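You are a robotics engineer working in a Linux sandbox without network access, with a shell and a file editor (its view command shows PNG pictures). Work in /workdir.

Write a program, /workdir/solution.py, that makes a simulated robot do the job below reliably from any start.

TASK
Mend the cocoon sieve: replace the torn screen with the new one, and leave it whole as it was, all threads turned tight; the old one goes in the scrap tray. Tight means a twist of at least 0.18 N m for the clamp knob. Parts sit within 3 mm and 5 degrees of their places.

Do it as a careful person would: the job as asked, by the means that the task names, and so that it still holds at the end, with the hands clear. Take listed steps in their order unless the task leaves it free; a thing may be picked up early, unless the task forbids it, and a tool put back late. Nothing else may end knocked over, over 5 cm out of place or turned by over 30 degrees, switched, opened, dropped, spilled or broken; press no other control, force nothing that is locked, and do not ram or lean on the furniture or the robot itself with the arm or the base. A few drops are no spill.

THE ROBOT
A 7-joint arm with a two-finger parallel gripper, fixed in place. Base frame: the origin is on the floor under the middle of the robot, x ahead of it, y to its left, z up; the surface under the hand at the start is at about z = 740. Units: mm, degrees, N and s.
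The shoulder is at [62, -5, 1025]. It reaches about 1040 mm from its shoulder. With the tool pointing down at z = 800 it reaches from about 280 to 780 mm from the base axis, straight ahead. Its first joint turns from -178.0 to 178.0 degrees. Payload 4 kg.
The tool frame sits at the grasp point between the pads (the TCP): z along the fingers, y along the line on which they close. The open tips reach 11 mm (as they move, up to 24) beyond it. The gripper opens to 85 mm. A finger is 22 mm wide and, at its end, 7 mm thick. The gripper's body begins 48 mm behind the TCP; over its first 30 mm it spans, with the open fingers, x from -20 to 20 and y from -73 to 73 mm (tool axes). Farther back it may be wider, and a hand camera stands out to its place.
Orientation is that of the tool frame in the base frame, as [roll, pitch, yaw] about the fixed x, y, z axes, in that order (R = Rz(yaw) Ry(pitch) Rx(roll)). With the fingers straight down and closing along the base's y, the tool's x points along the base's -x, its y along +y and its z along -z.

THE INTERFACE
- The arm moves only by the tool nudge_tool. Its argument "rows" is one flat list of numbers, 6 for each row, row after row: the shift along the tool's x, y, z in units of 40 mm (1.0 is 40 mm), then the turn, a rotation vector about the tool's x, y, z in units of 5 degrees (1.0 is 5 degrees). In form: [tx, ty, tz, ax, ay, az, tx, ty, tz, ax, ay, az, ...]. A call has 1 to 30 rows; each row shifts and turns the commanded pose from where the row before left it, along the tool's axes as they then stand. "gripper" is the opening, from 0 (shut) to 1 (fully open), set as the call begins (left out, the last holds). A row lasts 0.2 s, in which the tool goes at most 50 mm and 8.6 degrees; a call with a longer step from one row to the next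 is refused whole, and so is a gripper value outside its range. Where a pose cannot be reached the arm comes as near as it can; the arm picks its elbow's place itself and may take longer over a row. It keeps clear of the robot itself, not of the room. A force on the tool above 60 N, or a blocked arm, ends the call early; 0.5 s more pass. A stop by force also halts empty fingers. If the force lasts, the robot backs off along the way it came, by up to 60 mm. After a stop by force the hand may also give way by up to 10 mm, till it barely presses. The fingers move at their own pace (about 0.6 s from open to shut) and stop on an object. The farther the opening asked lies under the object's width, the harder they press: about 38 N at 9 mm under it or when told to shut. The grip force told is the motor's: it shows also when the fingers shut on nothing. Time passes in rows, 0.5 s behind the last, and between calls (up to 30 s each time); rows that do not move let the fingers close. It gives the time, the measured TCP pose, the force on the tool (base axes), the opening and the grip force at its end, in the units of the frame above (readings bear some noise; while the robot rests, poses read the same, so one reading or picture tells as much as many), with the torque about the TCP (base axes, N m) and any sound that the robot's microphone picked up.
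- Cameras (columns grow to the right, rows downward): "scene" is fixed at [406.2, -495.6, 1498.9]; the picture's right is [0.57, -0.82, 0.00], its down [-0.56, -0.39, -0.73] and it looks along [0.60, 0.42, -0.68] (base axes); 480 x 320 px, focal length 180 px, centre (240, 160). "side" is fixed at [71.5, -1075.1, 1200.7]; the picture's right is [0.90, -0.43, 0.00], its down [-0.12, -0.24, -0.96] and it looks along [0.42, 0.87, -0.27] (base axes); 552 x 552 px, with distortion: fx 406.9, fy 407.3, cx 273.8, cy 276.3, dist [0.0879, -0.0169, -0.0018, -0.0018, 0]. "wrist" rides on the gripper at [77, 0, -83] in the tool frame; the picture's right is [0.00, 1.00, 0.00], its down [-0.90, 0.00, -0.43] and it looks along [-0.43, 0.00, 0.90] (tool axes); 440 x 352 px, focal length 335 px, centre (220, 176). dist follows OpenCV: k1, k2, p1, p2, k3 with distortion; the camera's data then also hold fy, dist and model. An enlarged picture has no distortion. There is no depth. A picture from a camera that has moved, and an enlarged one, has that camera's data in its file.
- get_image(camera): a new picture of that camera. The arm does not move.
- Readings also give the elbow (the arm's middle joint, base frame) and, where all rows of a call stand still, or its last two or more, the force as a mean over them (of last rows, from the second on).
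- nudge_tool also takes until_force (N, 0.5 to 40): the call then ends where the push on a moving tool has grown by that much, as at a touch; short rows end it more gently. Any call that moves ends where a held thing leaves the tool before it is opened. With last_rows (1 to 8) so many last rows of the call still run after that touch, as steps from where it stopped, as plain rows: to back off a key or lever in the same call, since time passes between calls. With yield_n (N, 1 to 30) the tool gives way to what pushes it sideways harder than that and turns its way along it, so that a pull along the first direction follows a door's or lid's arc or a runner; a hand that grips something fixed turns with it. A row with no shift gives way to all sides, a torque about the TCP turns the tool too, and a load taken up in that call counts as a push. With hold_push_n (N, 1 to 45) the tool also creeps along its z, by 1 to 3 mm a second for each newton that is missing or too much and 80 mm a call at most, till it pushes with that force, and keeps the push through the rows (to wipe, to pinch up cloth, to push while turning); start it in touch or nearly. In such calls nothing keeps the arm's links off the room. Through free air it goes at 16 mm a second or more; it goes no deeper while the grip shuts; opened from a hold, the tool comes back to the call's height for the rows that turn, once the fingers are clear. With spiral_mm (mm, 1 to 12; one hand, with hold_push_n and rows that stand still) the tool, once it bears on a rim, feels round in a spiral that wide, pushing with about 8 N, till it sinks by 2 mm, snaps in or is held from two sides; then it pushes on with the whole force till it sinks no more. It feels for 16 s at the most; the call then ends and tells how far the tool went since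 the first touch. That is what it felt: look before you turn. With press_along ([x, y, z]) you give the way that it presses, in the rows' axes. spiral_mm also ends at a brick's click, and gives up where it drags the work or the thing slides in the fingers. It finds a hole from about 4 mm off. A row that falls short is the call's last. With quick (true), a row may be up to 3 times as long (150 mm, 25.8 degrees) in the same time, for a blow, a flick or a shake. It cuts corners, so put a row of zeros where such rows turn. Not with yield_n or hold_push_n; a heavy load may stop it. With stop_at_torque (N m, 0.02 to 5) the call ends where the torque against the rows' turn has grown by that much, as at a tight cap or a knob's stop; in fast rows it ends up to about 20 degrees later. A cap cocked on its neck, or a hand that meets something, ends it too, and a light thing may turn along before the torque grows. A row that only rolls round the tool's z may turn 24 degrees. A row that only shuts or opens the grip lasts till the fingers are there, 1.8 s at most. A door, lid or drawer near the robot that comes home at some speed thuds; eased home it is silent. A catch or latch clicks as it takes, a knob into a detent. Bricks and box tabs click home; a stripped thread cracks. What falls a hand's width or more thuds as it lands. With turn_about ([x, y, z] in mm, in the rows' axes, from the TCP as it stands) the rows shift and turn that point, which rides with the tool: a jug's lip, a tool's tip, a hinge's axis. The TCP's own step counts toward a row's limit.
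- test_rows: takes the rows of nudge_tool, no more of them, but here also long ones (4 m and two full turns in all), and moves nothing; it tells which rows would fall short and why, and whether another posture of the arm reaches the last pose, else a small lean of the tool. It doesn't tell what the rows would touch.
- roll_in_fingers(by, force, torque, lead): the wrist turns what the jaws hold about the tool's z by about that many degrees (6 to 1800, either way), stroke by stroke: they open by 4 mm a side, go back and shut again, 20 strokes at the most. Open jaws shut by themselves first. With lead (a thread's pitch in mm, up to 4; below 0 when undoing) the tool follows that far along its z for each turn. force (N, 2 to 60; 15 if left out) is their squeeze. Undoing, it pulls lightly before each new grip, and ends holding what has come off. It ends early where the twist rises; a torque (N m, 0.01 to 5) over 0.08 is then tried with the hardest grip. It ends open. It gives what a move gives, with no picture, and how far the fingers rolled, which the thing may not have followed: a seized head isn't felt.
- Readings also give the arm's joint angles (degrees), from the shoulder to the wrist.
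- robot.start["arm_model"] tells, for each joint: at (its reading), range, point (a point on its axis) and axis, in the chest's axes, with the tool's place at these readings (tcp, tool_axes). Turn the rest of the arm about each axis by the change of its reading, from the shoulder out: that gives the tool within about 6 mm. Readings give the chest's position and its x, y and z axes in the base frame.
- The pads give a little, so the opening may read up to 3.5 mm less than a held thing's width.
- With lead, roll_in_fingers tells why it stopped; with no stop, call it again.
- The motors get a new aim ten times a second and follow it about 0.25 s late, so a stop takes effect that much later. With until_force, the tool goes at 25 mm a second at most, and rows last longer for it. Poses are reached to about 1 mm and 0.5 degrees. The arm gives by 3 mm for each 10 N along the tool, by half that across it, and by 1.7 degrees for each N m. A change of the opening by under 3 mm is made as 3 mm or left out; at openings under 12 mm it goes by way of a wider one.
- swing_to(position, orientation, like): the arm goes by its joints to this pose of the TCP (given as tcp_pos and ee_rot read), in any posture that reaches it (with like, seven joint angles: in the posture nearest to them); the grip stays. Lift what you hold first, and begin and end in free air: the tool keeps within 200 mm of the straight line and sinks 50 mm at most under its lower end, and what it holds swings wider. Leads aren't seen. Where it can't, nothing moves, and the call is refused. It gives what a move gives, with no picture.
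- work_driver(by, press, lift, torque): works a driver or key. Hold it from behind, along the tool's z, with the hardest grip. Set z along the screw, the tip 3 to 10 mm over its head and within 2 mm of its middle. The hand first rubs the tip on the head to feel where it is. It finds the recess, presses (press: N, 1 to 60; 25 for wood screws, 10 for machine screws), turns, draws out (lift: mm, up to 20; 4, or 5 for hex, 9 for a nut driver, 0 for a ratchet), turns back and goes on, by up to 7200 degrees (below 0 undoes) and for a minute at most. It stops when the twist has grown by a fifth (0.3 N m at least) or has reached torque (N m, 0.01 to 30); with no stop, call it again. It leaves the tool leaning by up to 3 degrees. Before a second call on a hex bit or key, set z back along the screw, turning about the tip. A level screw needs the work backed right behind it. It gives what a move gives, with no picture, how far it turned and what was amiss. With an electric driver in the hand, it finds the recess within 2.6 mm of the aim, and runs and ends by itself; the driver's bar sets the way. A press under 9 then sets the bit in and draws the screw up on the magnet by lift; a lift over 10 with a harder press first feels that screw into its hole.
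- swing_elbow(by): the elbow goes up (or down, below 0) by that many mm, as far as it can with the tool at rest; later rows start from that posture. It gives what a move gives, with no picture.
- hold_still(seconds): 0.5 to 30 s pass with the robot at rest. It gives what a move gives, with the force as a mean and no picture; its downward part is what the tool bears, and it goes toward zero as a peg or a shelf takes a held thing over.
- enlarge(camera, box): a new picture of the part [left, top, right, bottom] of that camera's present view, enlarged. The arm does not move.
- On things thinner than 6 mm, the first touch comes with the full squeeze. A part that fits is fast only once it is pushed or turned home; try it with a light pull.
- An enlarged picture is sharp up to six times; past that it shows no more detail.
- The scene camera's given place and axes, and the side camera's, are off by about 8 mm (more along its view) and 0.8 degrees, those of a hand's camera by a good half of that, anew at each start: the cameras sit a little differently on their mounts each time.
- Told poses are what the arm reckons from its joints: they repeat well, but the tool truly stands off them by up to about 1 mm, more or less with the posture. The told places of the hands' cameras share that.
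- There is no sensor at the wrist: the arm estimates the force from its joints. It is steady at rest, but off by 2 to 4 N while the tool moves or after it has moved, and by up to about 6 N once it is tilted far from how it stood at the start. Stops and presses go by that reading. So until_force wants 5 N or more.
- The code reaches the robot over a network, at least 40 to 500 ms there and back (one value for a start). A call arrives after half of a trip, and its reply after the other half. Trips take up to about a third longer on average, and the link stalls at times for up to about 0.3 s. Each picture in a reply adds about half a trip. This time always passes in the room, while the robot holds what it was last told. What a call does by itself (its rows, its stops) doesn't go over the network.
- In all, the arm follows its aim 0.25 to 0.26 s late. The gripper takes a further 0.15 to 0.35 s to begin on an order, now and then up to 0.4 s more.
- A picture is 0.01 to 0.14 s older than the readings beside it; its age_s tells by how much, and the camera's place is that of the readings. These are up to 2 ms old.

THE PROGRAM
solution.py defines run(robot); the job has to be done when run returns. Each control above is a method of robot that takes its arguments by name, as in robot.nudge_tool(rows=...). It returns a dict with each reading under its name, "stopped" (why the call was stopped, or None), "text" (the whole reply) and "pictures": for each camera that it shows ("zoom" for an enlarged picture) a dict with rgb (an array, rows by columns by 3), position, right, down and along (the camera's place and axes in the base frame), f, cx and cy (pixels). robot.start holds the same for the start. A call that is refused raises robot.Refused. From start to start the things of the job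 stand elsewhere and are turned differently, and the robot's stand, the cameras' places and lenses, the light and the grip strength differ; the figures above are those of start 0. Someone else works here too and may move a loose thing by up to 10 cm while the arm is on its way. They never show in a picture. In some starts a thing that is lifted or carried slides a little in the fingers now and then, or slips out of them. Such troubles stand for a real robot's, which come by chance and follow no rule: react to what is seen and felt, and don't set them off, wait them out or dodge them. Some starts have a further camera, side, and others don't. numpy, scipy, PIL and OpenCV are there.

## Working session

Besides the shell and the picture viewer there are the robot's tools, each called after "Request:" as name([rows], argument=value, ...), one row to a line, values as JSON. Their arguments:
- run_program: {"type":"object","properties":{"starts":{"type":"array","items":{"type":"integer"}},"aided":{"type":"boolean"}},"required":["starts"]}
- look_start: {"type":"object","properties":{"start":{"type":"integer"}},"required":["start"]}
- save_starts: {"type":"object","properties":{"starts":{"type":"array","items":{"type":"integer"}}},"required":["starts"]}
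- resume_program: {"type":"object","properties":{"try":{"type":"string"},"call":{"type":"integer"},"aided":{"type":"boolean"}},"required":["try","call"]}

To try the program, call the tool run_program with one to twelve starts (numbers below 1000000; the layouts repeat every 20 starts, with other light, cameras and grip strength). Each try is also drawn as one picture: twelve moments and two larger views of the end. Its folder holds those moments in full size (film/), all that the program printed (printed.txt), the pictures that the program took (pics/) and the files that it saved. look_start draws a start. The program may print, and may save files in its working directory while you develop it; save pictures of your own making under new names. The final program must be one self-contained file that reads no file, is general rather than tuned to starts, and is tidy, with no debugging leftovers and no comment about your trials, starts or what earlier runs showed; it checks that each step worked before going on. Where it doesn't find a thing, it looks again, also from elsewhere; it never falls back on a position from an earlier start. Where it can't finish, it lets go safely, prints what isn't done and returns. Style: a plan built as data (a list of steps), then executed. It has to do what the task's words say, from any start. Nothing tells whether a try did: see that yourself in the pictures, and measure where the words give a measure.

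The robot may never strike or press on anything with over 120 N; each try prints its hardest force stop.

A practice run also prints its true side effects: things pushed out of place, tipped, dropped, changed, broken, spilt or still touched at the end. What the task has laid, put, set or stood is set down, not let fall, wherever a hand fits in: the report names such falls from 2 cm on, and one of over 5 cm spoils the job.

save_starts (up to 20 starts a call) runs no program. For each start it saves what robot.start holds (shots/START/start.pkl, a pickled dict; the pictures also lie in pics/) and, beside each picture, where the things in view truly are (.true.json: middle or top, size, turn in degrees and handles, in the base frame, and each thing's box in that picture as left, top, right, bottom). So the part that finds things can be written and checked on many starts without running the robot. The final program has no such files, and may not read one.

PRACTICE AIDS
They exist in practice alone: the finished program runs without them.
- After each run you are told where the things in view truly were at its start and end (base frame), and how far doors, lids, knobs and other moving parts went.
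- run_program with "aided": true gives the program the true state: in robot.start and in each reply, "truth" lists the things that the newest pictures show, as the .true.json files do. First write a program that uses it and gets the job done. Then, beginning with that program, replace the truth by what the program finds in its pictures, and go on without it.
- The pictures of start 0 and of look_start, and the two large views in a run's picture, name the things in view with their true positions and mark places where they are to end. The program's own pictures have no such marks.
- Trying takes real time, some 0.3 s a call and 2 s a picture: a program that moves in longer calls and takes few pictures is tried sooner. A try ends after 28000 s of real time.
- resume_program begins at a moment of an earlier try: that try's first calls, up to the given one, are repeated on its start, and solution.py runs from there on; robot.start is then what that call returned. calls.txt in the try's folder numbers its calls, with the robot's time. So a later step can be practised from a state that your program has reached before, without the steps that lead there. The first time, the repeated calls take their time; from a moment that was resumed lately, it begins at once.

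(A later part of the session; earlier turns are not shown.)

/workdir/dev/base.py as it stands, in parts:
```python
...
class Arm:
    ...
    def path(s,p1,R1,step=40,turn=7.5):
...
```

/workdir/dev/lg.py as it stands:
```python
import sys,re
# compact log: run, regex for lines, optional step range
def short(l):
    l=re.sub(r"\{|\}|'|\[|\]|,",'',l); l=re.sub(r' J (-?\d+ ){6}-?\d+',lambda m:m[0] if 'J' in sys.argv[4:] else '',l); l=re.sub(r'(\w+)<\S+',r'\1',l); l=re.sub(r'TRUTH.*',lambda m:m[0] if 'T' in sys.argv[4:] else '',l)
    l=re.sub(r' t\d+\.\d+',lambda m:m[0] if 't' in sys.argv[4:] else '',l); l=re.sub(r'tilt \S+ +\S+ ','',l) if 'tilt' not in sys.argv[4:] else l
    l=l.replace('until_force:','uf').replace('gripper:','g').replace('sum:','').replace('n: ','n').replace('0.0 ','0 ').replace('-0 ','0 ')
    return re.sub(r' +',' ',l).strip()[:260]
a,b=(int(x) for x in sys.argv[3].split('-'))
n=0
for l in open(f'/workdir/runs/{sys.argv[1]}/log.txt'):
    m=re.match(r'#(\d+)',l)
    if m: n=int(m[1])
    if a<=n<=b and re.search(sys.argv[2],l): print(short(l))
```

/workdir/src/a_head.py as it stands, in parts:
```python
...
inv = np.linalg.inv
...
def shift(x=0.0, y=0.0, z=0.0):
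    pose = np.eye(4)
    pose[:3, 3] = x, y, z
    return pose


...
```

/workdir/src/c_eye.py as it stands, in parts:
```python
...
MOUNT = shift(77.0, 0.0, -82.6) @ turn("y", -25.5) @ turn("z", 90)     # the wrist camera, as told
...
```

```bash
cd /workdir; python3 dev/lg.py 013_start45 '.' 395-440 J t | cut -c1-330; grep -n "roll_in" runs/013_start45/log.txt | cut -c1-900; cat dev/x2.py
```

```text
#395 t858.3 close_on g 0 n1 0 0 0 0 0 0 366.8 -129.4 897.6 -179.8 0.3 137.0 F 0.4 -0.8 -0.2 M 0.49 -0.25 -0.01 w 28.1 J -2 16 26 121 -9 45 170
#396 t864.3 spin stop_at_torque: 0.2 n13 0 0 0.8 0 0 279.2 366.7 -128.7 896.7 -179.8 0.2 -142.2 F -0.4 0.6 2.4 M 0.3 -0.25 0.03 w 28.1 J 34 50 98 122 -52 76 -56
#397 t865.6 spin g 40 n1 0 0 0 0 0 0 366.0 -129.4 895.9 -179.7 -0.3 -142.2 F -1.0 -2.3 0.7 M 0.24 -0.1 0.01 w 39.7 J 34 51 98 122 -52 76 -57
#398 t869.8 spin n13 0 0 0 0 0 -279.2 366.1 -129.4 896.8 179.8 0.1 137.4 F -0.3 -2.0 0.5 M 0.22 -0.05 -0.07 w 39.7 J -76 48 -87 118 52 69 103
#399 t871.1 spin g 0 n1 0 0 0 0 0 0 366.4 -129.2 896.7 179.9 0.1 137.2 F -0.2 -0.4 0.2 M 0.14 -0.17 -0.01 w 27.5 J -76 47 -87 118 52 69 103
#400 t875.4 spin stop_at_torque: 0.2 n13 0 0 0.8 0 0 279.2 366.3 -128.8 896.1 -179.7 0.1 -142.5 F -4.5 -0.9 1.0 M 0.37 -0.09 -0.04 w 27.5 J 34 39 88 122 -45 64 -67
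#401 t877.1 spin g 40 n1 0 0 0 0 0 0 366.4 -128.9 896.2 -179.8 0.1 -142.7 F -0.3 -2.2 0 M 0.2 -0.01 -0.06 w 40.3 J 34 39 88 122 -45 64 -67
#402 t881.4 spin n13 0 0 0 0 0 -279.2 366.4 -129.4 896.1 180 0.2 137.4 F -0.1 -1.8 1.0 M 0.32 -0.05 -0.21 w 40.3 J -76 45 -84 119 50 66 105
#403 t882.7 spin g 0 n1 0 0 0 0 0 0 366.4 -129.3 896.0 -179.9 0.1 137.2 F -0.7 -1.6 1.4 M 0.32 -0.1 -0.21 w 27.3 J -75 45 -84 118 50 66 105
#404 t883.8 spin stop_at_torque: 0.2 n13 0 0 0.8 0 0 279.2 366.1 -129.2 896.0 -179.8 -0.1 122.3 F -1.3 -0.9 -0.8 M 0.09 -0.28 0.04 w 27.3 J -74 37 -75 118 43 59 99 STOP stopped in row 2: the torque grew by the amount asked; the commanded pose is now the measu
#405 t885.0 let_go g 44 n1 0 0 0 0 0 0 366.4 -129.4 896.0 -179.8 -0.1 122.4 F -0.2 -1.6 -0.3 M 0.29 -0.05 -0.01 w 44.1 J -74 37 -75 118 43 59 99
#406 t886.1 let_go n2 0.1 -0.1 -30 0 0 0 366.8 -129.6 926.3 -179.8 -0.1 122.3 F -2.7 -2.1 0.8 M 0.2 -0.31 -0.17 w 44.1 J -77 35 -79 115 39 63 102
#407 t891.2 travel g 44 n22 -0.4 -0.4 -19.7 -0.3 0.2 165.2 365.6 -129.4 945.6 -179.8 0 -42.7 F 0.1 -1.1 0.2 M 0.19 0.05 -0.06 w 44.1 J -54 14 -36 114 10 55 -30
#408 pic69 look
#409 t896.7 travel g 44 n23 0.1 0.3 -0.4 -0.2 -0.3 -179.8 366.3 -129.9 945.9 179.8 0.2 137.1 F -0.8 -2.9 -0.3 M 0.41 -0.21 0.05 w 44.4 J -80 36 -85 114 40 68 116
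#410 pic70 look
spot second clamp knob 364.2 -127.49 883.8 yaw 7.91 s 0.96
fit second clamp knob 364.84 -128.17 885.1 yaw 7.91 q 1.00
fit second clamp knob 365.5 -128.8 883.48 yaw 7.91 q 0.98
gauge rise 2.68
#411 t898.2 close_on n2 1.4 0.2 31.2 0.2 0.2 0 364.2 -128.6 914.9 -180 -0.3 136.9 F 0.9 -2.7 -1.1 M 0.36 0.14 0.08 w 44.1 J -76 38 -81 117 43 64 113
#412 t900.3 close_on uf 6.0 n7 -1.1 0.7 20.2 0 -0.3 -0.2 366.3 -129.5 894.5 -179.5 0.2 137.4 F 0 -2.4 0.6 M 0.33 0 -0.03 w 44.1 J -74 39 -78 119 46 61 111
#413 t902.3 close_on g 0 n1 0 0 0 0 0 0 366.4 -129.3 894.8 -179.6 0.2 137.4 F -0.2 -1.3 0.3 M 0.39 -0.12 -0.1 w 28.1 J -74 39 -78 119 46 61 111
#414 t904.5 spin stop_at_torque: 0.2 n11 0 0 0.7 0 0 243.7 365.6 -129.5 894.5 -179.7 0.1 57.9 F -0.3 -2.3 0.1 M 0.29 0.07 -0.08 w 28.1 J -37 17 -17 120 7 45 73 STOP stopped in row 4: the torque grew by the amount asked; the commanded pose is now the measu
#415 t905.8 g 40 n1 0 0 0 0 0 0 365.7 -129.5 894.6 -179.7 0.1 57.9 F -0.8 -2.2 0.1 M 0.36 -0.12 -0.05 w 40.3 J -37 17 -18 120 7 45 73
#416 t909.1 n30 0 0 0 0 0 -685.3 365.0 -127.9 894.1 179.6 0 -120.8 F -0.3 -2.0 -0.9 M 0.29 -0.01 0.09 w 40.3 J -62 87 -124 119 69 117 176 out of reach approached as far as the arm canrow 9 (row 9: joint 6 7 at its end (1 is at the shoulder); short by 1.0 mm an
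#417 t909.9 n2 0 0 0 0 0 -45.7 364.1 -126.9 894.0 -179.9 -0.2 -120.4 F -1.7 -2.4 0.1 M 0.37 -0.13 -0.01 w 40.3 J -62 86 -124 120 69 117 175 out of reach approached as far as the arm canrow 1 (row 1: joint 6 7 at its end (1 is at the shoulder); short by 1.0 mm 
#418 t911.4 g 0 n1 0 0 0 0 0 0 365.8 -128.0 894.4 -179.8 -0.2 -120.7 F 4.1 -5.0 0.5 M 0.25 0.06 0 w 27.5 J -62 86 -124 119 69 117 176
#419 t947.6 roll_in_fingers by: 500 torque: 0.3 lead: 1.0 force: 20 365.5 -127.9 893.6 -179.9 0.1 98.9 F -0.8 -0.9 -0.1 M 0.25 -0.18 0.03 w 41.5 J -75 42 -81 119 48 64 69 fingers rolled: 500 strokes: 4
#420 pic71 look
#421 t954.4 roll_in_fingers by: 60 torque: 0.3 lead: 1.0 force: 20 365.9 -128.1 893.6 -179.9 0.2 39.1 F -1.4 -1.9 -0.7 M 0.37 -0.19 -0.01 w 41.5 J -65 26 -56 119 29 50 31 fingers rolled: 60 strokes: 1
#422 pic72 look
#423 t956.0 let_go g 44 n1 0 0 0 0 0 0 365.9 -128.1 893.5 -179.9 0.2 39.1 F -1.2 -1.6 -0.5 M 0.33 -0.17 -0.01 w 44.7 J -65 26 -56 119 29 50 31
#424 t957.1 let_go n2 -0.1 -0.1 -30 0 0 0 365.6 -128.3 923.2 -180 0.2 39.0 F -1.9 -1.5 -0.6 M 0.24 -0.29 0.03 w 44.4 J -68 23 -59 116 24 54 35
#425 t960.2 travel g 44 n12 0.2 1.3 -22.8 0.2 0.2 81.9 365.9 -129.4 945.6 -179.8 0.2 -43.1 F 0.3 -1.6 0 M 0.18 0 0.03 w 44.4 J -56 14 -39 114 11 55 -32
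#426 pic73 look
#427 t965.8 travel g 44 n23 -0.1 0.2 -0.4 -0.5 -0.1 -180.2 365.9 -130.2 946.7 179.9 0.3 137.7 F -0.3 -2.9 0.3 M 0.34 -0.08 -0.12 w 44.4 J -80 39 -88 114 42 71 113
#428 pic74 look
spot second clamp knob 364.2 -127.49 883.8 yaw 7.91 s 0.96
fit second clamp knob 364.21 -127.63 883.63 yaw 7.91 q 1.00
fit second clamp knob 365.13 -128.23 881.59 yaw 7.91 q 0.93
gauge rise 0.79
==== step 17 after call 428 push_back
615:#419 t947.6  roll_in_fingers {'by': 500, 'torque': 0.3, 'lead': 1.0, 'force': 20} [365.5, -127.9, 893.6] [-179.9, 0.1, 98.9] F [-0.8, -0.9, -0.1] M [0.25, -0.18, 0.03] w 41.5 J [-75, 42, -81, 119, 48, 64, 69]  ['fingers rolled: 500.0', 'strokes: 4']
617:#421 t954.4  roll_in_fingers {'by': 60, 'torque': 0.3, 'lead': 1.0, 'force': 20} [365.9, -128.1, 893.6] [-179.9, 0.2, 39.1] F [-1.4, -1.9, -0.7] M [0.37, -0.19, -0.01] w 41.5 J [-65, 26, -56, 119, 29, 50, 31]  ['fingers rolled: 60.0', 'strokes: 1']
def after(job,i):
    step,*args=PLAN[i]
    if step.__name__=='screw_on':
        knob=args[0]
        tool,rise=job.gauge(knob,STROKE/2)
        job.close_on(tool,knob_grasp(0),knob)
        job.spin(360*(rise-1.3),stop_at_torque=0.2)
        job.let_go()
        tool,rise=job.gauge(knob,STROKE/2)
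        job.close_on(tool,knob_grasp(0),knob)
        if rise>0.7:
            job.spin(360*(rise-0.65),stop_at_torque=0.2); job.arm.grip(40); job.arm.roll(-360*(rise-0.65)); job.arm.grip(0)
        if knob is KNOBS[0]:
            for k in range(2):
                st=job.arm.roll(300,0.8,per_row=5,stop_at_torque=0.15)
                if st: break
                job.arm.grip(40); job.arm.roll(-300); job.arm.grip(0)
            job.arm.call('hold_still',seconds=0.5); job.look()
            for k in range(6):
                job.arm.roll(3,0)
                if abs(job.arm.reading['moment'][2])>0.5: break
            job.look()
        else:
            job.arm.call('roll_in_fingers',by=500,torque=0.3,lead=1.0,force=20); job.look()
            job.arm.call('roll_in_fingers',by=60,torque=0.3,lead=1.0,force=20); job.look()
        job.let_go()
        job.gauge(knob,STROKE/2)
```

```bash
cd /workdir; grep -n "TROUBLE\|====" runs/013_start53/log.txt | cut -c1-200
```

```text
1:==== step 0 after call 0 survey []
23:==== step 1 after call 18 touch_table []
27:==== step 2 after call 21 calibrate []
78:==== step 3 after call 37 draw_in []
79:==== step 4 after call 37 fetch ['new screen']
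80:==== step 5 after call 37 unscrew ['first clamp knob']
145:==== step 6 after call 91 unscrew ['second clamp knob']
203:!!!! TROUBLE the arm fell short of its goal
207:!!!! TROUBLE the arm fell short of its goal
211:!!!! TROUBLE the arm fell short of its goal
215:!!!! TROUBLE the arm fell short of its goal
216:!!!! TROUBLE gave up at step 6
```

```bash
cd /workdir; sed -n 186,216p runs/013_start53/log.txt | cut -c1-520
```

```text
      fit second clamp knob [269.41  -4.41 885.5 ] yaw 40.78 tilt [0. 0.] q 0.74
      gauge rise 4.90
#126 t295.8 close_on<unscrew  {'n': 2, 'sum': [-1.4, 0.8, 29.3, 0.0, 0.1, 0.0]} [268.9, -5.0, 916.7] [179.9, 0.0, -161.4] F [1.1, -0.6, 1.1] M [0.18, 0.21, -0.03] w 43.6 J [-146, 2, -140, 136, 1, 46, -156]  
#127 t297.8 close_on<unscrew  {'until_force': 6.0, 'n': 7, 'sum': [-0.7, 0.4, 20.0, 0.1, 0.0, 0.2]} [269.1, -4.3, 896.6] [179.9, 0.0, -161.5] F [2.2, -0.4, 1.5] M [0.03, 0.19, 0.13] w 43.6 J [-146, -2, -138, 138, -2, 41, -151]  
#128 t299.6 close_on<unscrew  {'gripper': 0, 'n': 1, 'sum': [0.0, 0.0, 0.0, 0.0, 0.0, 0.0]} [269.3, -4.4, 896.9] [-179.9, 0.1, -161.5] F [1.4, -0.4, 1.9] M [-0.13, 0.09, 0.13] w 27.4 J [-146, -2, -138, 138, -2, 40, -152]  
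#129 t305.8 spin<unscrew  {'n': 14, 'sum': [0.0, 0.0, -0.9, 0.0, 0.0, -312.5]} [269.5, -4.0, 897.9] [-180.0, 0.2, 150.8] F [1.2, -1.6, 1.5] M [0.22, 0.15, 0.05] w 27.4 J [-150, -2, -142, 138, -1, 41, 160]  
#130 t307.1 spin<unscrew  {'gripper': 40, 'n': 1, 'sum': [0.0, 0.0, 0.0, 0.0, 0.0, 0.0]} [269.6, -4.0, 897.9] [-180.0, 0.2, 150.9] F [1.1, -0.8, 1.1] M [0.01, 0.11, -0.03] w 40.0 J [-150, -2, -142, 138, -1, 41, 160]  
#131 t312.0 spin<unscrew  {'n': 14, 'sum': [0.0, 0.0, 0.0, 0.0, 0.0, 312.5]} [270.0, -4.4, 897.9] [-179.7, -0.3, -161.9] F [2.1, 0.1, 1.0] M [0.08, 0.25, -0.02] w 40.0 J [-128, -66, -54, 137, -48, 93, -68]  
#132 t313.2 spin<unscrew  {'gripper': 0, 'n': 1, 'sum': [0.0, 0.0, 0.0, 0.0, 0.0, 0.0]} [269.8, -4.2, 897.9] [-179.8, -0.3, -161.8] F [1.5, 0.7, 1.1] M [0.16, 0.19, 0.07] w 27.7 J [-128, -66, -54, 137, -48, 93, -68]  
#133 t318.1 spin<unscrew  {'n': 14, 'sum': [0.0, 0.0, -0.9, 0.0, 0.0, -312.5]} [270.0, -3.6, 898.6] [-179.6, 0.2, 150.8] F [1.1, -0.2, 0.6] M [0.03, 0.09, 0.13] w 27.7 J [-133, -2, -126, 137, -2, 41, 160]  
#134 t319.3 spin<unscrew  {'gripper': 40, 'n': 1, 'sum': [0.0, 0.0, 0.0, 0.0, 0.0, 0.0]} [269.9, -3.8, 898.6] [-179.6, 0.2, 150.7] F [0.9, -0.2, 0.7] M [0.04, 0.08, 0.13] w 40.3 J [-133, -2, -126, 137, -2, 41, 160]  
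#135 t324.2 spin<unscrew  {'n': 14, 'sum': [0.0, 0.0, 0.0, 0.0, 0.0, 312.5]} [270.1, -3.7, 898.8] [-179.8, -0.1, -162.0] F [0.8, -0.3, 0.6] M [0.05, 0.13, -0.05] w 40.3 J [-129, -67, -52, 137, -47, 96, -66]  
#136 t325.2 spin<unscrew  {'gripper': 0, 'n': 1, 'sum': [0.0, 0.0, 0.0, 0.0, 0.0, 0.0]} [270.0, -4.1, 898.7] [-179.9, -0.1, -161.7] F [0.5, -0.4, 1.0] M [0.05, 0.13, -0.02] w 27.7 J [-129, -67, -53, 137, -47, 95, -66]  
#137 t330.1 spin<unscrew  {'n': 14, 'sum': [0.0, 0.0, -0.9, 0.0, 0.0, -312.5]} [269.8, -4.0, 899.2] [179.9, 0.2, 151.1] F [1.0, -0.7, 0.0] M [0.16, 0.11, -0.01] w 27.7 J [-131, -2, -123, 137, -3, 41, 162]  
#138 t331.4 lift<unscrew  {'until_force': 8, 'n': 3, 'sum': [-0.1, 0.0, -15.0, 0.0, 0.0, 0.0]} [269.9, -4.0, 914.3] [180.0, 0.2, 151.0] F [0.8, -0.2, -0.1] M [-0.01, 0.06, -0.18] w 27.7 J [-128, 1, -123, 136, 2, 45, 155]  
#139 t343.0 travel<set_down<park<unscrew  {'n': 30, 'sum': [-63.1, 86.7, -30.1, 0.5, 0.2, 229.6]} [267.7, -173.6, 945.3] [179.9, -0.1, -78.7] F [0.5, -0.2, 1.6] M [0.06, 0.2, -0.01] w 27.7 J [-155, -12, -101, 123, -15, 55, -17]  
#140 t346.0 travel<set_down<park<unscrew  {'n': 11, 'sum': [45.1, 11.5, 133.8, 0.0, 0.0, 55.4]} [245.4, -215.8, 854.8] [179.8, -0.2, -133.9] F [-0.1, -0.1, 0.8] M [0.04, -0.08, -0.09] w 27.7 J [-175, -50, -88, 130, -56, 67, -15]  ['out of reach, approached as far as the arm can: row 10 (row 10: joint 1 at its end (1 is at the shoulder); short by 10.0 mm and 0.0 degrees)']
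!!!! TROUBLE the arm fell short of its goal
#141 t347.0 free_hand  {'gripper': 0, 'n': 1, 'sum': [0.0, 0.0, 0.0, 0.0, 0.0, 0.0]} [245.5, -215.6, 855.0] [179.8, -0.2, -133.8] F [-0.1, -0.1, 0.8] M [0.05, -0.08, -0.09] w 27.7 J [-175, -49, -88, 130, -55, 66, -15]  
#142 t351.2 free_hand  {'until_force': 15, 'n': 18, 'sum': [0.3, 0.3, -89.6, 0.0, 0.0, 0.0]} [245.8, -215.5, 944.9] [179.8, -0.2, -134.2] F [0.0, -1.1, 0.5] M [0.17, 0.1, -0.1] w 27.7 J [-167, -43, -75, 121, -42, 77, -25]  
#143 t357.8 travel<set_down<park<free_hand  {'n': 4, 'sum': [-0.1, -0.8, 134.1, 0.2, -0.2, 0.0]} [246.2, -216.8, 854.2] [-179.6, -0.3, -133.8] F [0.9, -0.2, 2.5] M [0.02, 0.25, 0.11] w 27.7 J [-175, -48, -89, 130, -56, 65, -15]  ['out of reach, approached as far as the arm can: row 3 (row 3: joint 1 at its end (1 is at the shoulder); short by 10.0 mm and 0.0 degrees)']
!!!! TROUBLE the arm fell short of its goal
#144 t358.8 free_hand  {'gripper': 0, 'n': 1, 'sum': [0.0, 0.0, 0.0, 0.0, 0.0, 0.0]} [246.3, -216.8, 854.4] [-179.7, -0.3, -133.7] F [0.9, 0.0, 2.4] M [0.0, 0.23, 0.11] w 27.7 J [-175, -49, -89, 130, -56, 65, -15]  
#145 t363.3 free_hand  {'until_force': 15, 'n': 19, 'sum': [0.5, -0.5, -90.2, 0.0, 0.0, 0.0]} [247.1, -216.4, 944.2] [-179.7, -0.4, -133.7] F [0.8, -1.1, 0.3] M [0.11, 0.12, -0.18] w 27.7 J [-167, -42, -75, 121, -42, 76, -25]  
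#146 t369.9 travel<set_down<park<free_hand  {'n': 4, 'sum': [-0.1, 1.5, 133.4, -0.3, -0.4, 0.0]} [246.0, -215.8, 855.9] [-179.9, -0.2, -134.2] F [2.1, -0.6, 0.1] M [0.05, 0.27, 0.04] w 27.7 J [-175, -49, -88, 130, -56, 66, -15]  ['out of reach, approached as far as the arm can: row 3 (row 3: joint 1 at its end (1 is at the shoulder); short by 11.0 mm and 0.0 degrees)']
!!!! TROUBLE the arm fell short of its goal
#147 t370.8 free_hand  {'gripper': 0, 'n': 1, 'sum': [0.0, 0.0, 0.0, 0.0, 0.0, 0.0]} [246.0, -215.5, 855.7] [-180.0, -0.2, -134.2] F [2.0, -0.7, 0.1] M [0.06, 0.24, 0.02] w 27.7 J [-175, -49, -88, 130, -56, 66, -16]  
#148 t375.0 free_hand  {'until_force': 15, 'n': 18, 'sum': [0.3, 0.0, -88.9, 0.0, 0.0, 0.0]} [246.2, -215.8, 945.1] [-180.0, -0.2, -134.1] F [0.4, -1.0, 0.9] M [0.1, 0.12, -0.2] w 27.7 J [-167, -43, -75, 121, -42, 77, -25]  
#149 t381.1 travel<set_down<park<free_hand  {'n': 4, 'sum': [0.0, 0.0, 134.3, 0.0, -0.2, 0.0]} [247.1, -216.3, 855.5] [-179.8, -0.2, -133.6] F [1.5, -0.9, 1.6] M [0.16, 0.24, 0.01] w 27.7 J [-175, -48, -89, 130, -55, 65, -16]  ['out of reach, approached as far as the arm can: row 3 (row 3: joint 1 at its end (1 is at the shoulder); short by 12.0 mm and 0.0 degrees)']
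!!!! TROUBLE the arm fell short of its goal
!!!! TROUBLE gave up at step 6
```

```bash
cd /workdir; python3 - <<'E'
import pickle
s=pickle.load(open('shots/0/start.pkl','rb'))
m=s['arm_model']
for k,v in m.items(): print(k,v)
E
ls runs | tail -30; grep -n "roll_in" runs/*/log.txt | cut -c1-420 | head -20; grep -n "clamp knob" runs/013_start45/log.txt | grep TRUTH | tail -8 | cut -c1-400
```

```text
at [27.5, 14.64, -15.68, 83.35, 3.95, 82.57, 136.8]
range [[-175.0, 175.0], [-126.0, 126.0], [-175.0, 175.0], [2.0, 145.0], [-175.0, 175.0], [-117.0, 117.0], [-175.0, 175.0]]
point [[60.0, 0.0, -128.4], [62.5, -4.8, 0.0], [112.6, 14.1, 203.6], [155.4, 43.3, 407.5], [301.8, 189.5, 380.9], [378.2, 261.6, 367.2], [378.0, 261.6, 199.7]]
axis [[0.0, 0.0, 1.0], [-0.4617, 0.8871, 0.0], [-0.2242, -0.1167, -0.9675], [-0.6765, 0.7333, 0.0683], [-0.7227, -0.6789, 0.1297], [-0.6846, 0.7289, 0.0], [0.0003, 0.0003, 1.0]]
slides [False, False, False, False, False, False, False]
tcp [378.0, 261.6, 57.7]
tool_axes [[-1.0, 0.0, 0.0003], [0.0, 1.0, -0.0003], [-0.0003, -0.0003, -1.0]]
010_start30
010_start31
010_start32
010_start33
010_start34
010_start35
010_start36
010_start37
010_start38
010_start39
011_start41
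011_start42
011_start45
011_start47
011_start51
011_start53
012_start41
012_start42
012_start45
012_start47
012_start51
012_start53
013_start41
013_start42
013_start45
013_start47
013_start51
013_start53
014_start45
015_start45
runs/013_start45/log.txt:615:#419 t947.6  roll_in_fingers {'by': 500, 'torque': 0.3, 'lead': 1.0, 'force': 20} [365.5, -127.9, 893.6] [-179.9, 0.1, 98.9] F [-0.8, -0.9, -0.1] M [0.25, -0.18, 0.03] w 41.5 J [-75, 42, -81, 119, 48, 64, 69]  ['fingers rolled: 500.0', 'strokes: 4']
runs/013_start45/log.txt:617:#421 t954.4  roll_in_fingers {'by': 60, 'torque': 0.3, 'lead': 1.0, 'force': 20} [365.9, -128.1, 893.6] [-179.9, 0.2, 39.1] F [-1.4, -1.9, -0.7] M [0.37, -0.19, -0.01] w 41.5 J [-65, 26, -56, 119, 29, 50, 31]  ['fingers rolled: 60.0', 'strokes: 1']
497:#330 pic58 look<gauge  TRUTH clamp knob 551.0 -105.0 876.0 88.0 0
522:#351 pic60 look  TRUTH sieve pan 459.0 -117.0 809.0 -172.0 0; new screen 458.0 -117.0 795.0 -172.0 0; green screen 458.0 -117.0 817.0 -172.0 0; clamp knob 551.0 -104.0 874.0 -17.0 0
529:#358 pic61 look  TRUTH clamp knob 551.0 -104.0 874.0 -35.0 0
552:#374 pic65 look<locate<screw_on  TRUTH clamp knob 463.0 -123.0 962.0 -155.0 1
578:#390 pic67 look<gauge  TRUTH green screen 458.0 -117.0 817.0 -173.0 0; clamp frame 458.0 -116.0 858.0 -172.0 0; clamp knob 551.0 -104.0 874.0 -36.0 0; clamp knob 367.0 -129.0 878.0 -72.0 0
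600:#408 pic69 look<gauge  TRUTH sieve pan 458.0 -116.0 809.0 -172.0 0; new screen 458.0 -116.0 795.0 -173.0 0; yellow screen 458.0 -116.0 839.0 -172.0 0; clamp knob 366.0 -129.0 876.0 74.0 0
616:#420 pic71 look  TRUTH sieve pan 458.0 -116.0 809.0 -173.0 0; new screen 457.0 -116.0 795.0 -173.0 0; green screen 457.0 -117.0 817.0 -173.0 0; yellow screen 457.0 -116.0 839.0 -173.0 0; clamp frame 457.0 -116.0 858.0 -173.0 0; clamp knob 550.0 -104.0 874.0 -36.0 0; clamp knob 366.0 -128.0 874.0 -147.0 0
618:#422 pic72 look  TRUTH clamp knob 366.0 -128.0 874.0 153.0 0
```

```bash
cd /workdir; cat dev/x3.py; cat runs/015_start45/printed.txt | head -70 | cut -c1-200; cat runs/014_start45/printed.txt | head -50 | cut -c1-200
```

```text
def experiment(job,first):
    a=job.arm; a.straighten(1220); a.travel(hand([500,-100,1000],7.3),1000); a.send([[0,0,2,0,0,0]]); a.call('hold_still',seconds=1)
    cmd=job.look().tool.copy(); rng=np.random.default_rng(0)
    f=lambda T:' '.join('%5.2f'%x for x in change_of(inv(cmd)@T))
    for k in range(16):
        st=np.round(np.r_[rng.normal(0,.5,2),3*(-1)**k,rng.normal(0,.12,2)*(k>5),rng.normal(0,.2)],1)
        a.send([st]); cmd=cmd@nudged(st); log('X',st,'read',f(a.pose),'| cam',f(job.look().tool))
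    for k in range(8):
        n=[1,3][k%2]; st=np.array([[0,40,0,0,0,0],[0,-40,0,0,0,0],[30,0,0,0,0,5],[-30,0,0,0,0,-5]][k//2],float)
        a.send([st]*n); cmd=cmd@np.linalg.matrix_power(nudged(st),n); log('X',st,n,'read',f(a.pose),'| cam',f(job.look().tool))
        st=np.array([0,0,3*(-1)**k,0,0,0.]); a.send([st]); cmd=cmd@nudged(st); log('X',st,'read',f(a.pose),'| cam',f(job.look().tool))
 0 read -0.14 -1.29  0.53 -0.00 | later -0.06 -1.18  0.23 -0.00 | cam -0.11 -0.70  0.39  0.00 | cam2 -0.11 -0.70  0.39  0.00 | seen -0.28 -0.85  0.20  0.02
 1 read  0.92 -0.27 -0.28 -0.00 | later  0.67 -0.70  0.23 -0.00 | cam  0.21 -0.71  0.13  0.01 | cam2  0.19 -0.82  0.29  0.01 | seen  0.33 -0.44 -0.01  0.03
 2 read  0.71 -0.88  0.33 -0.00 | later  0.79 -0.77  0.03 -0.00 | cam  0.26 -0.76  0.45  0.01 | cam2  0.29 -0.75  0.38  0.00 | seen  0.19 -0.62  0.26  0.02
 3 read  0.69 -0.90 -0.37 -0.00 | later  0.60 -0.91 -0.17 -0.00 | cam  0.25 -0.87 -0.46  0.00 | cam2  0.10 -0.91 -0.30  0.00 | seen  0.24 -0.63 -0.48  0.02
 4 read  0.60 -0.79  0.63 -0.00 | later  0.70 -0.78  0.33 -0.00 | cam  0.04 -0.69  0.44 -0.01 | cam2  0.08 -0.68  0.19 -0.01 | seen  0.12 -0.67  0.30  0.02
 5 read  0.88 -0.77 -0.08 -0.00 | later  0.68 -0.80  0.23 -0.00 | cam  0.43 -0.77  0.13  0.01 | cam2  0.29 -0.80  0.30  0.01 | seen  0.24 -0.61 -0.02  0.02
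 6 read  0.69 -0.77  0.02 -0.00 | later  0.48 -0.70 -0.18 -0.00 | cam  0.09 -0.64  0.09 -0.01 | cam2  0.10 -0.63  0.00 -0.02 | seen  0.01 -0.48 -0.09  0.03
 7 read  0.30 -0.95 -0.07 -0.00 | later  0.70 -0.90  0.13 -0.00 | cam  0.03 -0.93  0.02  0.00 | cam2  0.00 -0.83  0.11  0.00 | seen  0.20 -0.72 -0.03  0.02
 8 read  0.60 -1.41  0.13 -0.00 | later  0.71 -1.50  0.13 -0.00 | cam  0.00 -1.33  0.11  0.00 | cam2  0.00 -1.33  0.11  0.00 | seen  0.21 -1.18  0.04  0.02
 9 read  0.70 -0.90  0.13 -0.00 | later  0.60 -0.91  0.13 -0.00 | cam  0.00 -0.83  0.11  0.00 | cam2  0.00 -0.83  0.11  0.00 | seen  0.21 -0.69  0.05  0.02
10 read  0.69 -0.90  0.13  0.30 | later  0.69 -0.90  0.13  0.20 | cam  0.13 -0.99  0.09  0.21 | cam2  0.13 -0.96  0.09  0.20 | seen  0.25 -0.72  0.01  0.23
11 read  0.70 -0.90  0.13 -0.00 | later  0.71 -1.00  0.13 -0.00 | cam  0.11 -0.78  0.21 -0.02 | cam2  0.11 -0.79  0.21 -0.01 | seen  0.17 -0.70  0.07  0.01
12 read  0.15 -0.62  0.06 -0.00 | later  0.41 -1.09  0.17 -0.00 | cam  0.03 -0.66  0.61  0.03 | cam2  0.11 -0.83  0.35 -0.01 | seen -0.56 -0.61  0.61  0.13
13 read -0.10 -1.00 -0.27 -0.00 | later  0.16 -0.66 -0.07 -0.00 | cam -0.04 -0.91 -0.36 -0.04 | cam2 -0.14 -0.60 -0.11 -0.01 | seen -0.15 -0.77 -0.49 -0.01
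14 read  0.86 -0.94  0.14  0.10 | later  0.66 -0.96 -0.16  0.10 | cam  0.64 -0.75  0.18  0.04 | cam2  0.40 -0.71  0.15  0.05 | seen  0.40 -0.77  0.03  0.07
15 read  0.21 -1.06  0.43  0.10 | later  0.60 -0.91  0.43  0.10 | cam  0.06 -1.26  0.59  0.06 | cam2  0.28 -1.20  0.82  0.05 | seen -0.04 -0.93  0.33  0.10
uf read  0.48 -1.18  0.33  0.10 | later  0.64 -0.86  0.13  0.10 | cam -0.13 -0.91  0.10  0.06 | cam2 -0.04 -0.79  0.11  0.07 | seen  0.14 -0.73 -0.05  0.08
uf read  0.67 -0.70  0.13  0.10 | later  0.77 -0.69 -0.17  0.10 | cam  0.13 -0.50  0.26  0.06 | cam2  0.18 -0.48  0.01  0.06 | seen  0.13 -0.40  0.06  0.08
00 read  0.77 -0.69 -0.07  0.10 | later  0.77 -0.69 -0.07  0.10 | cam  0.18 -0.48  0.11  0.06 | cam2  0.18 -0.48  0.11  0.06 | seen  0.18 -0.38 -0.15  0.08
00 read  0.77 -0.69 -0.07  0.10 | later  0.77 -0.69 -0.07  0.10 | cam  0.17 -0.48  0.10  0.06 | cam2  0.18 -0.48  0.11  0.06 | seen  0.19 -0.37 -0.15  0.07
DONE
```

```bash
cd /workdir; grep "^X" runs/015_start45/log.txt | cut -c1-170
```

```text
X [ 0.1 -0.1  3.   0.   0.  -0.1] read  0.87  0.34 -0.54  0.03 -0.13  0.17 | cam  0.14  0.37 -0.31  0.00 -0.01  0.08
X [ 0.2  0.7 -3.   0.  -0.  -0.3] read  1.29  0.42 -0.74 -0.07 -0.03  0.47 | cam  0.69  0.52 -0.57 -0.02  0.02  0.43
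X [-0.3  0.   3.  -0.  -0.  -0.2] read -0.01  0.11  0.16  0.03 -0.13  0.17 | cam -0.12 -0.07 -0.22  0.01 -0.01  0.12
X [-0.4 -0.3 -3.  -0.   0.   0.2] read  1.03  0.38 -0.54 -0.07 -0.03 -0.03 | cam  0.59  0.22 -0.45 -0.03  0.04 -0.10
X [-0.1  0.7  3.  -0.   0.   0.2] read  0.18  0.57 -0.75  0.03 -0.13  0.27 | cam -0.13  0.27 -0.64  0.03 -0.02  0.22
X [ 0.  -0.4 -3.  -0.  -0.   0. ] read  0.52  0.81 -0.05 -0.07 -0.03  0.27 | cam  0.12  1.05 -0.27 -0.01  0.03  0.22
X [-0.5 -0.1  3.  -0.   0.1  0. ] read  0.14 -0.21  0.35  0.03 -0.23  0.27 | cam -0.11 -0.26  0.25  0.01 -0.13  0.21
X [ 0.2 -0.3 -3.  -0.   0.1  0.3] read  0.53  0.46 -0.74 -0.07 -0.23 -0.03 | cam -0.09  0.69 -0.08 -0.02 -0.18 -0.09
X [-0.6  0.8  3.   0.2  0.1  0.1] read  0.56  0.71 -0.05 -0.18 -0.43  0.37 | cam  0.08  0.94  0.04 -0.19 -0.33  0.33
X [-0.2  0.7 -3.   0.2  0.2  0.3] read  0.86  0.29 -0.55 -0.18 -0.13  0.07 | cam  0.29  0.21 -0.19 -0.08 -0.10  0.00
X [ 0.2 -0.6  3.  -0.   0.1 -0.3] read  0.75  0.63 -0.65 -0.08 -0.33  0.37 | cam  0.17  0.72 -0.57 -0.06 -0.26  0.32
X [ 0.2  0.2 -3.   0.1 -0.1 -0.1] read  0.70  0.33  0.06 -0.18 -0.13  0.47 | cam  0.26  0.75 -0.30 -0.17 -0.11  0.41
X [-0.2 -0.6  3.   0.2 -0.1  0.1] read  0.74 -0.46  0.27 -0.38 -0.13  0.27 | cam  0.41 -0.21  0.22 -0.37 -0.08  0.30
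X [-0.1  0.8 -3.   0.2  0.1 -0.4] read  1.00  0.92 -0.36 -0.27 -0.53  0.28 | cam  0.54  0.91 -0.15 -0.20 -0.44  0.24
X [ 0.   0.3  3.   0.1 -0.1  0.4] read  1.17  0.60 -0.26 -0.38 -0.42  0.38 | cam  0.60  0.51 -0.30 -0.31 -0.29  0.33
X [-0.7 -0.3 -3.   0.1  0.   0.4] read  0.79  0.08 -0.26 -0.48 -0.32 -0.02 | cam  0.27  0.25 -0.45 -0.42 -0.25 -0.09
X [ 0. 40.  0.  0.  0.  0.] 1 read  1.21 -0.06  0.06 -0.08 -0.12 -0.03 | cam  0.27  0.51 -0.07 -0.09 -0.03  0.07
X [0. 0. 3. 0. 0. 0.] read  0.77  0.13 -0.85 -0.18 -0.12  0.07 | cam  0.52  0.20 -0.75 -0.19 -0.02  0.03
X [ 0. 40.  0.  0.  0.  0.] 3 read  0.63  0.61 -0.95  0.02 -0.12  0.07 | cam -0.76  0.98 -0.12 -0.06 -0.06  0.03
X [ 0.  0. -3.  0.  0.  0.] read  0.17  0.48 -1.35 -0.28 -0.02  0.07 | cam -0.43  0.40 -1.01 -0.19 -0.00  0.04
X [  0. -40.   0.   0.   0.   0.] 1 read  0.19  1.09 -1.17 -0.38 -0.12  0.07 | cam -0.20  0.78 -1.45 -0.22 -0.02  0.02
X [0. 0. 3. 0. 0. 0.] read  0.25  0.28 -0.55 -0.18 -0.12  0.07 | cam -0.25  0.60 -0.36 -0.17 -0.03  0.02
X [  0. -40.   0.   0.   0.   0.] 3 read  0.88 -0.04 -0.16 -0.28 -0.12  0.07 | cam  0.11  0.25 -0.05 -0.23 -0.02  0.01
X [ 0.  0. -3.  0.  0.  0.] read  0.77  0.28 -0.47 -0.28 -0.02  0.07 | cam  0.37  0.44 -0.10 -0.20  0.02  0.03
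X [30.  0.  0.  0.  0.  5.] 1 read  1.01  0.11 -0.28  0.06 -0.30  0.28 | cam  0.11  0.20 -0.04  0.09 -0.16  0.24
X [0. 0. 3. 0. 0. 0.] read  0.27  0.26  0.11  0.06 -0.20  0.28 | cam -0.02  0.42  0.16  0.09 -0.09  0.21
X [30.  0.  0.  0.  0.  5.] 3 read  1.60  0.51  0.46 -0.55 -0.23  0.38 | cam  0.80  0.62  0.79 -0.42 -0.13  0.30
X [ 0.  0. -3.  0.  0.  0.] read  0.84  0.19 -0.43 -0.45 -0.03  0.28 | cam  0.39  0.29  0.04 -0.38 -0.02  0.23
X [-30.   0.   0.   0.   0.  -5.] 1 read  0.34  0.36  0.54 -0.02  0.04  0.07 | cam -0.18  0.81 -0.01  0.00  0.01  0.13
X [0. 0. 3. 0. 0. 0.] read  0.72  0.36 -0.16 -0.02 -0.16  0.18 | cam  0.19  0.49  0.02  0.03 -0.05  0.20
X [-30.   0.   0.   0.   0.  -5.] 3 read  0.56  0.33 -0.02 -0.18 -0.12  0.17 | cam -0.05  0.52  0.18 -0.13 -0.09  0.23
X [ 0.  0. -3.  0.  0.  0.] read  1.09  0.41 -0.51 -0.18 -0.11  0.27 | cam  0.53  0.20 -0.51 -0.15 -0.10  0.24
```

```bash
cd /workdir; cat dev/base.py | head -30; python3 - <<'E'
import sys,glob,json
sys.path.insert(0,'dev')
import numpy as np
exec(''.join(open(f).read() for f in sorted(glob.glob('src/*.py'))))
np.set_printoptions(precision=2,suppress=True,linewidth=200)
def tools(run):
    out=[]
    for f in sorted(glob.glob(f'runs/{run}/pics/*wrist.json')):
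        p=json.load(open(f))
        told = shift(*p["position"]); told[:3, :3] = Rotation.from_matrix(np.c_[p["right"], p["down"], p["along"]]).as_matrix()
        T=told@inv(MOUNT); out.append(np.r_[T[:3,3],Rotation.from_matrix(T[:3,:3]).as_euler('xyz',degrees=True)])
    return np.array(out)
t=tools('015_start45'); print(t[:19])
for run in ['015_start45','013_start45','013_start47','013_start41']:
    t=tools(run); print(run,len(t),[round(abs(np.exp(2j*np.pi*t[:,k]/(1 if k<3 else .5)).mean()),2) for k in range(6)])
E
```

```text
import numpy as np, cv2, pickle
from scipy.spatial.transform import Rotation as Rot
def wrap(a): return (a+180)%360-180
def pose(r):
    return np.array(r['tcp_pos'],float), Rot.from_euler('xyz',r['ee_rot'],degrees=True).as_matrix()
def Rz(a): return Rot.from_euler('z',a,degrees=True).as_matrix()
def Ry(a): return Rot.from_euler('y',a,degrees=True).as_matrix()
def down(yaw,tilt=0):
    # yaw: heading of the tool's -x
    return Rz(yaw)@np.diag([-1.,1,-1])@Ry(tilt)
def az(p): return np.degrees(np.arctan2(p[1],p[0]-60))
def rows_of(poses):
    rows=[]
    for (p0,R0),(p1,R1) in zip(poses,poses[1:]):
        rows.append(list(R0.T@(p1-p0)/40)+list(np.degrees(Rot.from_matrix(R0.T@R1).as_rotvec())/5))
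    return rows
class Arm:
    def __init__(s,robot):
        s.r=robot; s.last=robot.start; s.p,s.R=pose(s.last)
    def sync(s): s.p,s.R=pose(s.last)
    def path(s,p1,R1,step=40,turn=7.5):
        p0,R0=s.p,s.R
        D=Rot.from_matrix(R1@R0.T).as_quat()
        tw=wrap(np.degrees(2*np.arctan2(D[2],D[3])))
        q7=s.last['joint angles'][6]+tw-wrap(az(p1)-az(p0))
        if q7>180: tw-=360
        if q7<-180: tw+=360
        rv=Rot.from_matrix(R0.T@Rz(-tw)@R1).as_rotvec()
        n=int(max(1,np.ceil(np.linalg.norm(p1-p0)/step),np.ceil(np.hypot(tw,np.degrees(np.linalg.norm(rv)))/turn)))
        return [(p0+(p1-p0)*t,Rz(tw*t)@R0@Rot.from_rotvec(rv*t).as_matrix()) for t in np.linspace(0,1,n+1)]
[[ 358.91  111.8  1145.81 -179.98    0.01 -179.98]
 [ 499.29  -99.6   998.56 -179.83   -0.33    7.47]
 [ 499.58  -99.82  995.87 -179.83   -0.32    7.49]
 [ 500.42 -100.58  999.13 -179.84   -0.35    7.44]
 [ 499.26 -100.14  995.77 -179.82   -0.32    7.95]
 [ 499.54 -100.1   999.01 -179.86   -0.37    7.97]
 [ 498.85 -100.94  996.19 -179.8    -0.31    7.45]
 [ 499.13 -101.29  998.82 -179.84   -0.36    7.45]
 [ 498.24  -99.98  995.3  -179.82   -0.3     7.46]
 [ 498.52 -100.61  998.64 -179.85   -0.35    7.46]
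 [ 498.26 -101.69  995.5  -179.82   -0.3     6.94]
 [ 498.23 -101.69  998.73 -179.5    -0.73    6.97]
 [ 498.33 -101.55  996.11 -179.48   -0.67    6.94]
 [ 498.61 -101.79  998.85 -179.5    -0.72    6.96]
 [ 498.41 -100.19  995.34 -179.49   -0.64    6.97]
 [ 498.65 -102.14  998.68 -179.12   -0.39    7.44]
 [ 498.73 -101.99  995.84 -179.13   -0.43    6.94]
 [ 497.6  -101.63  998.98 -179.14   -0.47    6.97]
 [ 502.43 -141.58  997.7  -178.8    -0.69    6.8 ]]
015_start45 34 [np.float64(0.24), np.float64(0.04), np.float64(0.19), np.float64(0.38), np.float64(0.32), np.float64(0.39)]
013_start45 76 [np.float64(0.06), np.float64(0.15), np.float64(0.19), np.float64(0.08), np.float64(0.1), np.float64(0.1)]
013_start47 89 [np.float64(0.14), np.float64(0.08), np.float64(0.03), np.float64(0.11), np.float64(0.15), np.float64(0.2)]
013_start41 161 [np.float64(0.07), np.float64(0.06), np.float64(0.09), np.float64(0.06), np.float64(0.12), np.float64(0.03)]
```

```bash
cd /workdir; grep -n "TROUBLE\|====" runs/013_start42/log.txt | cut -c1-120 | tail -12; python3 dev/lg.py 013_start45 '.' 312-330 T | cut -c1-220
```

```text
341:==== step 12 after call 235 put_on ['green screen']
369:!!!! TROUBLE the green screen sticks on the studs
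440:==== step 13 after call 296 put_on ['yellow screen']
474:==== step 14 after call 315 put_on ['clamp frame']
502:!!!! TROUBLE the clamp frame sticks on the studs
565:!!!! TROUBLE the clamp frame sticks on the studs
634:==== step 15 after call 418 screw_on ['first clamp knob']
660:!!!! TROUBLE the first clamp knob does not go over the studs
720:!!!! TROUBLE the first clamp knob does not go over the studs
780:!!!! TROUBLE the first clamp knob does not go over the studs
840:!!!! TROUBLE the first clamp knob does not go over the studs
841:!!!! TROUBLE gave up at step 15
#312 spin n14 0 0 0.9 0 0 320 549.3 -105.3 894.3 179.8 0.3 -171.8 F -3.4 -1.0 -0.3 M -0.06 -0.22 0.01 w 27.5
#313 let_go g 44 n1 0 0 0 0 0 0 550.5 -105.9 894.3 179.8 0.3 -171.7 F -1.5 -1.3 -0.6 M 0.17 -0.14 0.04 w 44.4
#314 let_go n2 -0.2 0.1 -30 0 0 0 549.5 -105.5 923.8 179.8 0.3 -171.7 F -1.0 -1.3 -0.6 M 0.21 -0.09 -0.23 w 44.4
#315 travel g 44 n19 0.1 -0.2 -22.2 -0.2 0.6 -139.5 550.9 -105.6 946.7 179.8 0.3 -32.3 F -1.3 -2.6 0.4 M 0.35 -0.12 0.03 w 44.4
#316 pic56 look TRUTH sieve pan 459.0 -118.0 809.0 -172.0 0; new screen 458.0 -118.0 795.0 -172.0 0; green screen 458.0 -118.0 817.0 -172.0 0; yellow screen 458.0 -117.0 839.0 -172.0 0; clamp frame 458.0 -117.0 858.0 -17
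#317 travel g 44 n23 -0.5 -0.5 0.7 -0.3 0.6 -180.1 549.6 -105.7 945.4 179.8 0.2 147.8 F -1.0 -1.1 0.2 M 0.19 -0.05 -0.06 w 44.4
#318 pic57 look
spot first clamp knob 549.99 -105.63 883.8 yaw 7.27 s 0.94
fit first clamp knob 548.96 -104.16 887.3 yaw 7.27 q 0.85
fit first clamp knob 550.27 -104.87 885.03 yaw 7.27 q 0.72
gauge rise 4.23
#319 close_on n2 0 1.0 29.2 0.2 0.2 0 549.7 -104.7 916.3 -179.8 0 147.8 F -1.3 -1.6 0.1 M 0.19 -0.14 0.03 w 44.4
#320 close_on uf 6.0 n7 -0.6 0.2 20.1 -0.2 0 0 550.4 -105.6 895.7 -179.8 0 147.8 F -0.5 -0.8 1.2 M 0.07 -0.05 0.09 w 44.4
#321 close_on g 0 n1 0 0 0 0 0 0 550.7 -105.3 896.1 -179.9 0 147.8 F 1.9 1.2 0.8 M 0.08 -0.05 0.05 w 28.1
#322 spin stop_at_torque: 0.2 n12 0 0 0.7 0 0 263.4 550.6 -105.1 895.4 -179.8 0.3 -115.5 F 0.8 0.2 -0.6 M 0.39 -0.24 0.03 w 28.1
#323 spin g 40 n1 0 0 0 0 0 0 549.9 -105.9 895.6 -179.8 0.2 -115.9 F -2.0 -0.9 0.5 M 0.21 -0.2 -0.07 w 40.3
#324 spin n12 0 0 0 0 0 -263.4 550.2 -105.9 895.5 179.6 0.2 147.7 F -2.3 -0.3 -0.2 M 0.11 -0.29 -0.07 w 40.3
#325 spin g 0 n1 0 0 0 0 0 0 550.2 -105.1 895.5 179.7 0.1 147.5 F -0.6 0.7 0.4 M -0.02 -0.24 -0.09 w 27.3
#326 spin stop_at_torque: 0.2 n12 0 0 0.7 0 0 263.4 550.3 -105.5 894.7 -179.6 0.2 -104.6 F -1.0 -1.4 1.4 M 0.18 -0.16 -0.04 w 27.3 STOP stopped in row 12: the torque grew by the amount asked; the commanded pose is now th
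#327 let_go g 44 n1 0 0 0 0 0 0 550.3 -105.5 894.7 -179.6 0.3 -104.6 F -1.8 -1.8 0.5 M 0.29 -0.24 0 w 44.1
#328 let_go n2 -0.2 -0.2 -30 0 0 0 550.1 -105.2 924.6 -179.5 0.2 -104.6 F -1.6 -2.3 -0.1 M 0.26 -0.13 -0.08 w 44.1
#329 travel g 44 n11 0.4 0.3 -21.4 -0.6 -0.1 -72.4 550.5 -105.9 946.4 -179.9 0.3 -32.2 F 0.3 -2.0 -0.4 M 0.29 0 0.07 w 44.1
#330 pic58 look TRUTH clamp knob 551.0 -105.0 876.0 88.0 0
```

```bash
cd /workdir; sed -n 645,660p runs/013_start42/log.txt | python3 -c "
import sys,re
for l in sys.stdin: print(re.sub(r\"\{|\}|'|\[|\]|,\",'',l.strip())[:250])"; grep -n "check_hold slid" runs/013_start42/log.txt | tail -4; for n in 719 779 839; do sed -n $((n-1)),${n}p runs/013_start42/log.txt | cut -c1-220; done; python3 dev/lg.py 013_start45 'slip_on|err|slid' 295-310 | cut -c1-220
```

```text
spot clamp frame  540.   -273.91  865.6  yaw 16.10 tilt 0. 0. s 0.73
fit clamp frame  539.83 -274.39  865.6  yaw 16.12 tilt  0. -0. q 0.97
#427 pic91 look<check_hold<screw_on  TRUTH clamp knob 545.0 -280.0 961.0 -49.0 0
fit first clamp knob  545.01 -279.81  967.84 yaw 106.20 tilt -0.09  0.12 q 1.00
check_hold slid  0.11 -0.07 -0.45 -0.   -0.    0.  
#428 t942.9 travel<slip_on<screw_on  n: 4 sum: -39.4 80.3 63.1 0.0 0.2 0.0 629.0 -248.4 917.0 179.8 -0.1 136.2 F -0.8 -0.9 -0.9 M 0.2 0.1 -0.16 w 27.6 J -38 54 -38 54 30 80 144
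err -0.13  0.29  0.75  0.21 -0.07 -0.23
#429 t943.9 slip_on<screw_on  n: 1 sum: -0.3 -0.1 4.7 0.2 -0.1 -0.2 629.4 -248.3 911.8 179.8 -0.1 136.8 F -1.8 0.5 -0.1 M 0.04 0.01 -0.05 w 27.6 J -38 54 -38 55 31 80 144
err  0.27  0.39 -0.45  0.21 -0.06  0.37
#430 t944.8 slip_on<screw_on  n: 1 sum: -0.1 -0.5 2.5 0.2 -0.1 0.4 629.4 -249.3 909.6 -179.7 0.0 136.2 F 0.3 -1.4 -1.9 M 0.27 0.28 -0.03 w 27.6 J -38 54 -38 55 31 80 144
err  0.27 -0.61  0.35 -0.22  0.21 -0.23
#431 t945.8 slip_on<screw_on  n: 1 sum: 0.6 0.3 2.8 -0.3 0.0 -0.2 628.9 -249.3 906.3 179.8 -0.1 136.2 F -0.6 -2.0 -0.8 M 0.34 0.18 -0.02 w 27.6 J -39 54 -38 55 31 79 144
err -0.23 -0.61 -0.45  0.21 -0.07 -0.23
#432 t947.6 slip_on<screw_on  until_force: 6 n: 7 sum: 0.2 0.6 9.1 0.2 -0.1 -0.2 628.6 -249.1 905.0 179.8 -0.1 136.2 F -0.2 0.1 1.0 M 0.04 0.31 -0.02 w 27.6 J -39 54 -38 56 31 78 144 STOP stopped in row 5: the force on the tool changed by as much as 
err -0.53 -0.41  7.75  0.21 -0.07 -0.23
!!!! TROUBLE the first clamp knob does not go over the studs
649:      check_hold slid [ 0.11 -0.07 -0.45 -0.   -0.    0.  ]
709:      check_hold slid [ 1.05  0.54  0.33 -0.   -0.    0.  ]
769:      check_hold slid [ 0.98  0.47 -0.25 -0.    0.    0.  ]
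829:      check_hold slid [ 0.01  0.64 -0.05  0.   -0.   -0.  ]
#473 t1026.8 slip_on<screw_on  {'until_force': 6, 'n': 8, 'sum': [0.2, -0.3, 10.5, -0.3, 0.3, 0.0]} [630.2, -249.5, 903.6] [-179.7, 0.1, 136.4] F [-0.4, -0.2, 0.4] M [0.22, 0.26, -0.09] w 27.1 J [-34, 52, -27, 56, 22, 77
      err [ 0.17 -0.01  7.13] [-0.29  0.13 -0.02]
#514 t1106.1 slip_on<screw_on  {'until_force': 6, 'n': 7, 'sum': [-0.3, 0.7, 9.5, 0.0, -0.4, 0.1]} [630.0, -248.8, 904.3] [-180.0, 0.1, 136.5] F [-1.6, -0.6, -0.7] M [0.06, 0.16, 0.06] w 28.1 J [-34, 52, -27, 56, 21, 76,
      err [0.12 0.9  7.25] [-0.07 -0.07  0.1 ]
#555 t1179.9 slip_on<screw_on  {'until_force': 6, 'n': 7, 'sum': [0.5, 0.7, 10.2, 0.0, 0.1, -0.4]} [629.1, -249.1, 904.5] [180.0, -0.3, 136.5] F [0.2, -0.3, -0.5] M [0.23, 0.17, 0.12] w 28.1 J [-36, 53, -30, 55, 24, 77, 
      err [-0.31 -0.05  7.65] [0.21 0.22 0.09]
check_hold slid 0.05 -0.01 -0.51 0. -0. -0.
#302 travel n4 -64.8 58.5 64.0 0.1 0.1 0 550.8 -106.6 916.4 -179.8 0.2 147.6 F -1.6 -0.9 0.4 M 0.04 -0.08 -0.01 w 27.3
err 1. -0.81 -0.11 -0.28 -0.06 -0.22
#303 slip_on n1 1.3 0.2 3.9 -0.2 0.2 -0.2 549.9 -105.8 912.3 -179.8 0.1 147.6 F -1.1 -2.0 -0.1 M 0.12 -0.06 0.01 w 27.3
err 0.1 -0.01 -0.21 -0.22 0.02 -0.22
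#304 slip_on n1 0.1 0 2.8 -0.2 0.1 -0.2 549.0 -105.8 909.4 179.6 -0.3 148.2 F -0.3 -1.7 -0.2 M 0.26 0.06 0.13 w 27.3
err -0.8 -0.01 -0.11 0.5 0.04 0.38
#305 slip_on n1 -0.7 0.4 2.4 0.4 -0.3 0.4 549.6 -105.6 906.9 -179.8 0.1 147.6 F -0.1 -1.3 0 M 0.26 0.01 0.05 w 27.3
err -0.2 0.19 -0.11 -0.22 0.02 -0.22
#306 slip_on uf 6 n7 -0.3 0 9.4 -0.2 0.1 -0.2 550.3 -105.8 898.9 -179.8 0.1 147.6 F -0.2 -2.3 1.2 M 0.31 -0.09 0 w 27.3
err 0.5 -0.01 1.39 -0.22 0.02 -0.22
#307 slip_on uf 8 n1 0.4 -0.3 1.9 -0.2 0.1 -0.2 550.2 -105.9 898.8 179.9 -0.1 148.1 F -1.8 -1.6 6.0 M 0.15 -0.1 0.02 w 27.3
err 0.4 -0.11 1.79 0.14 0.03 0.28
```

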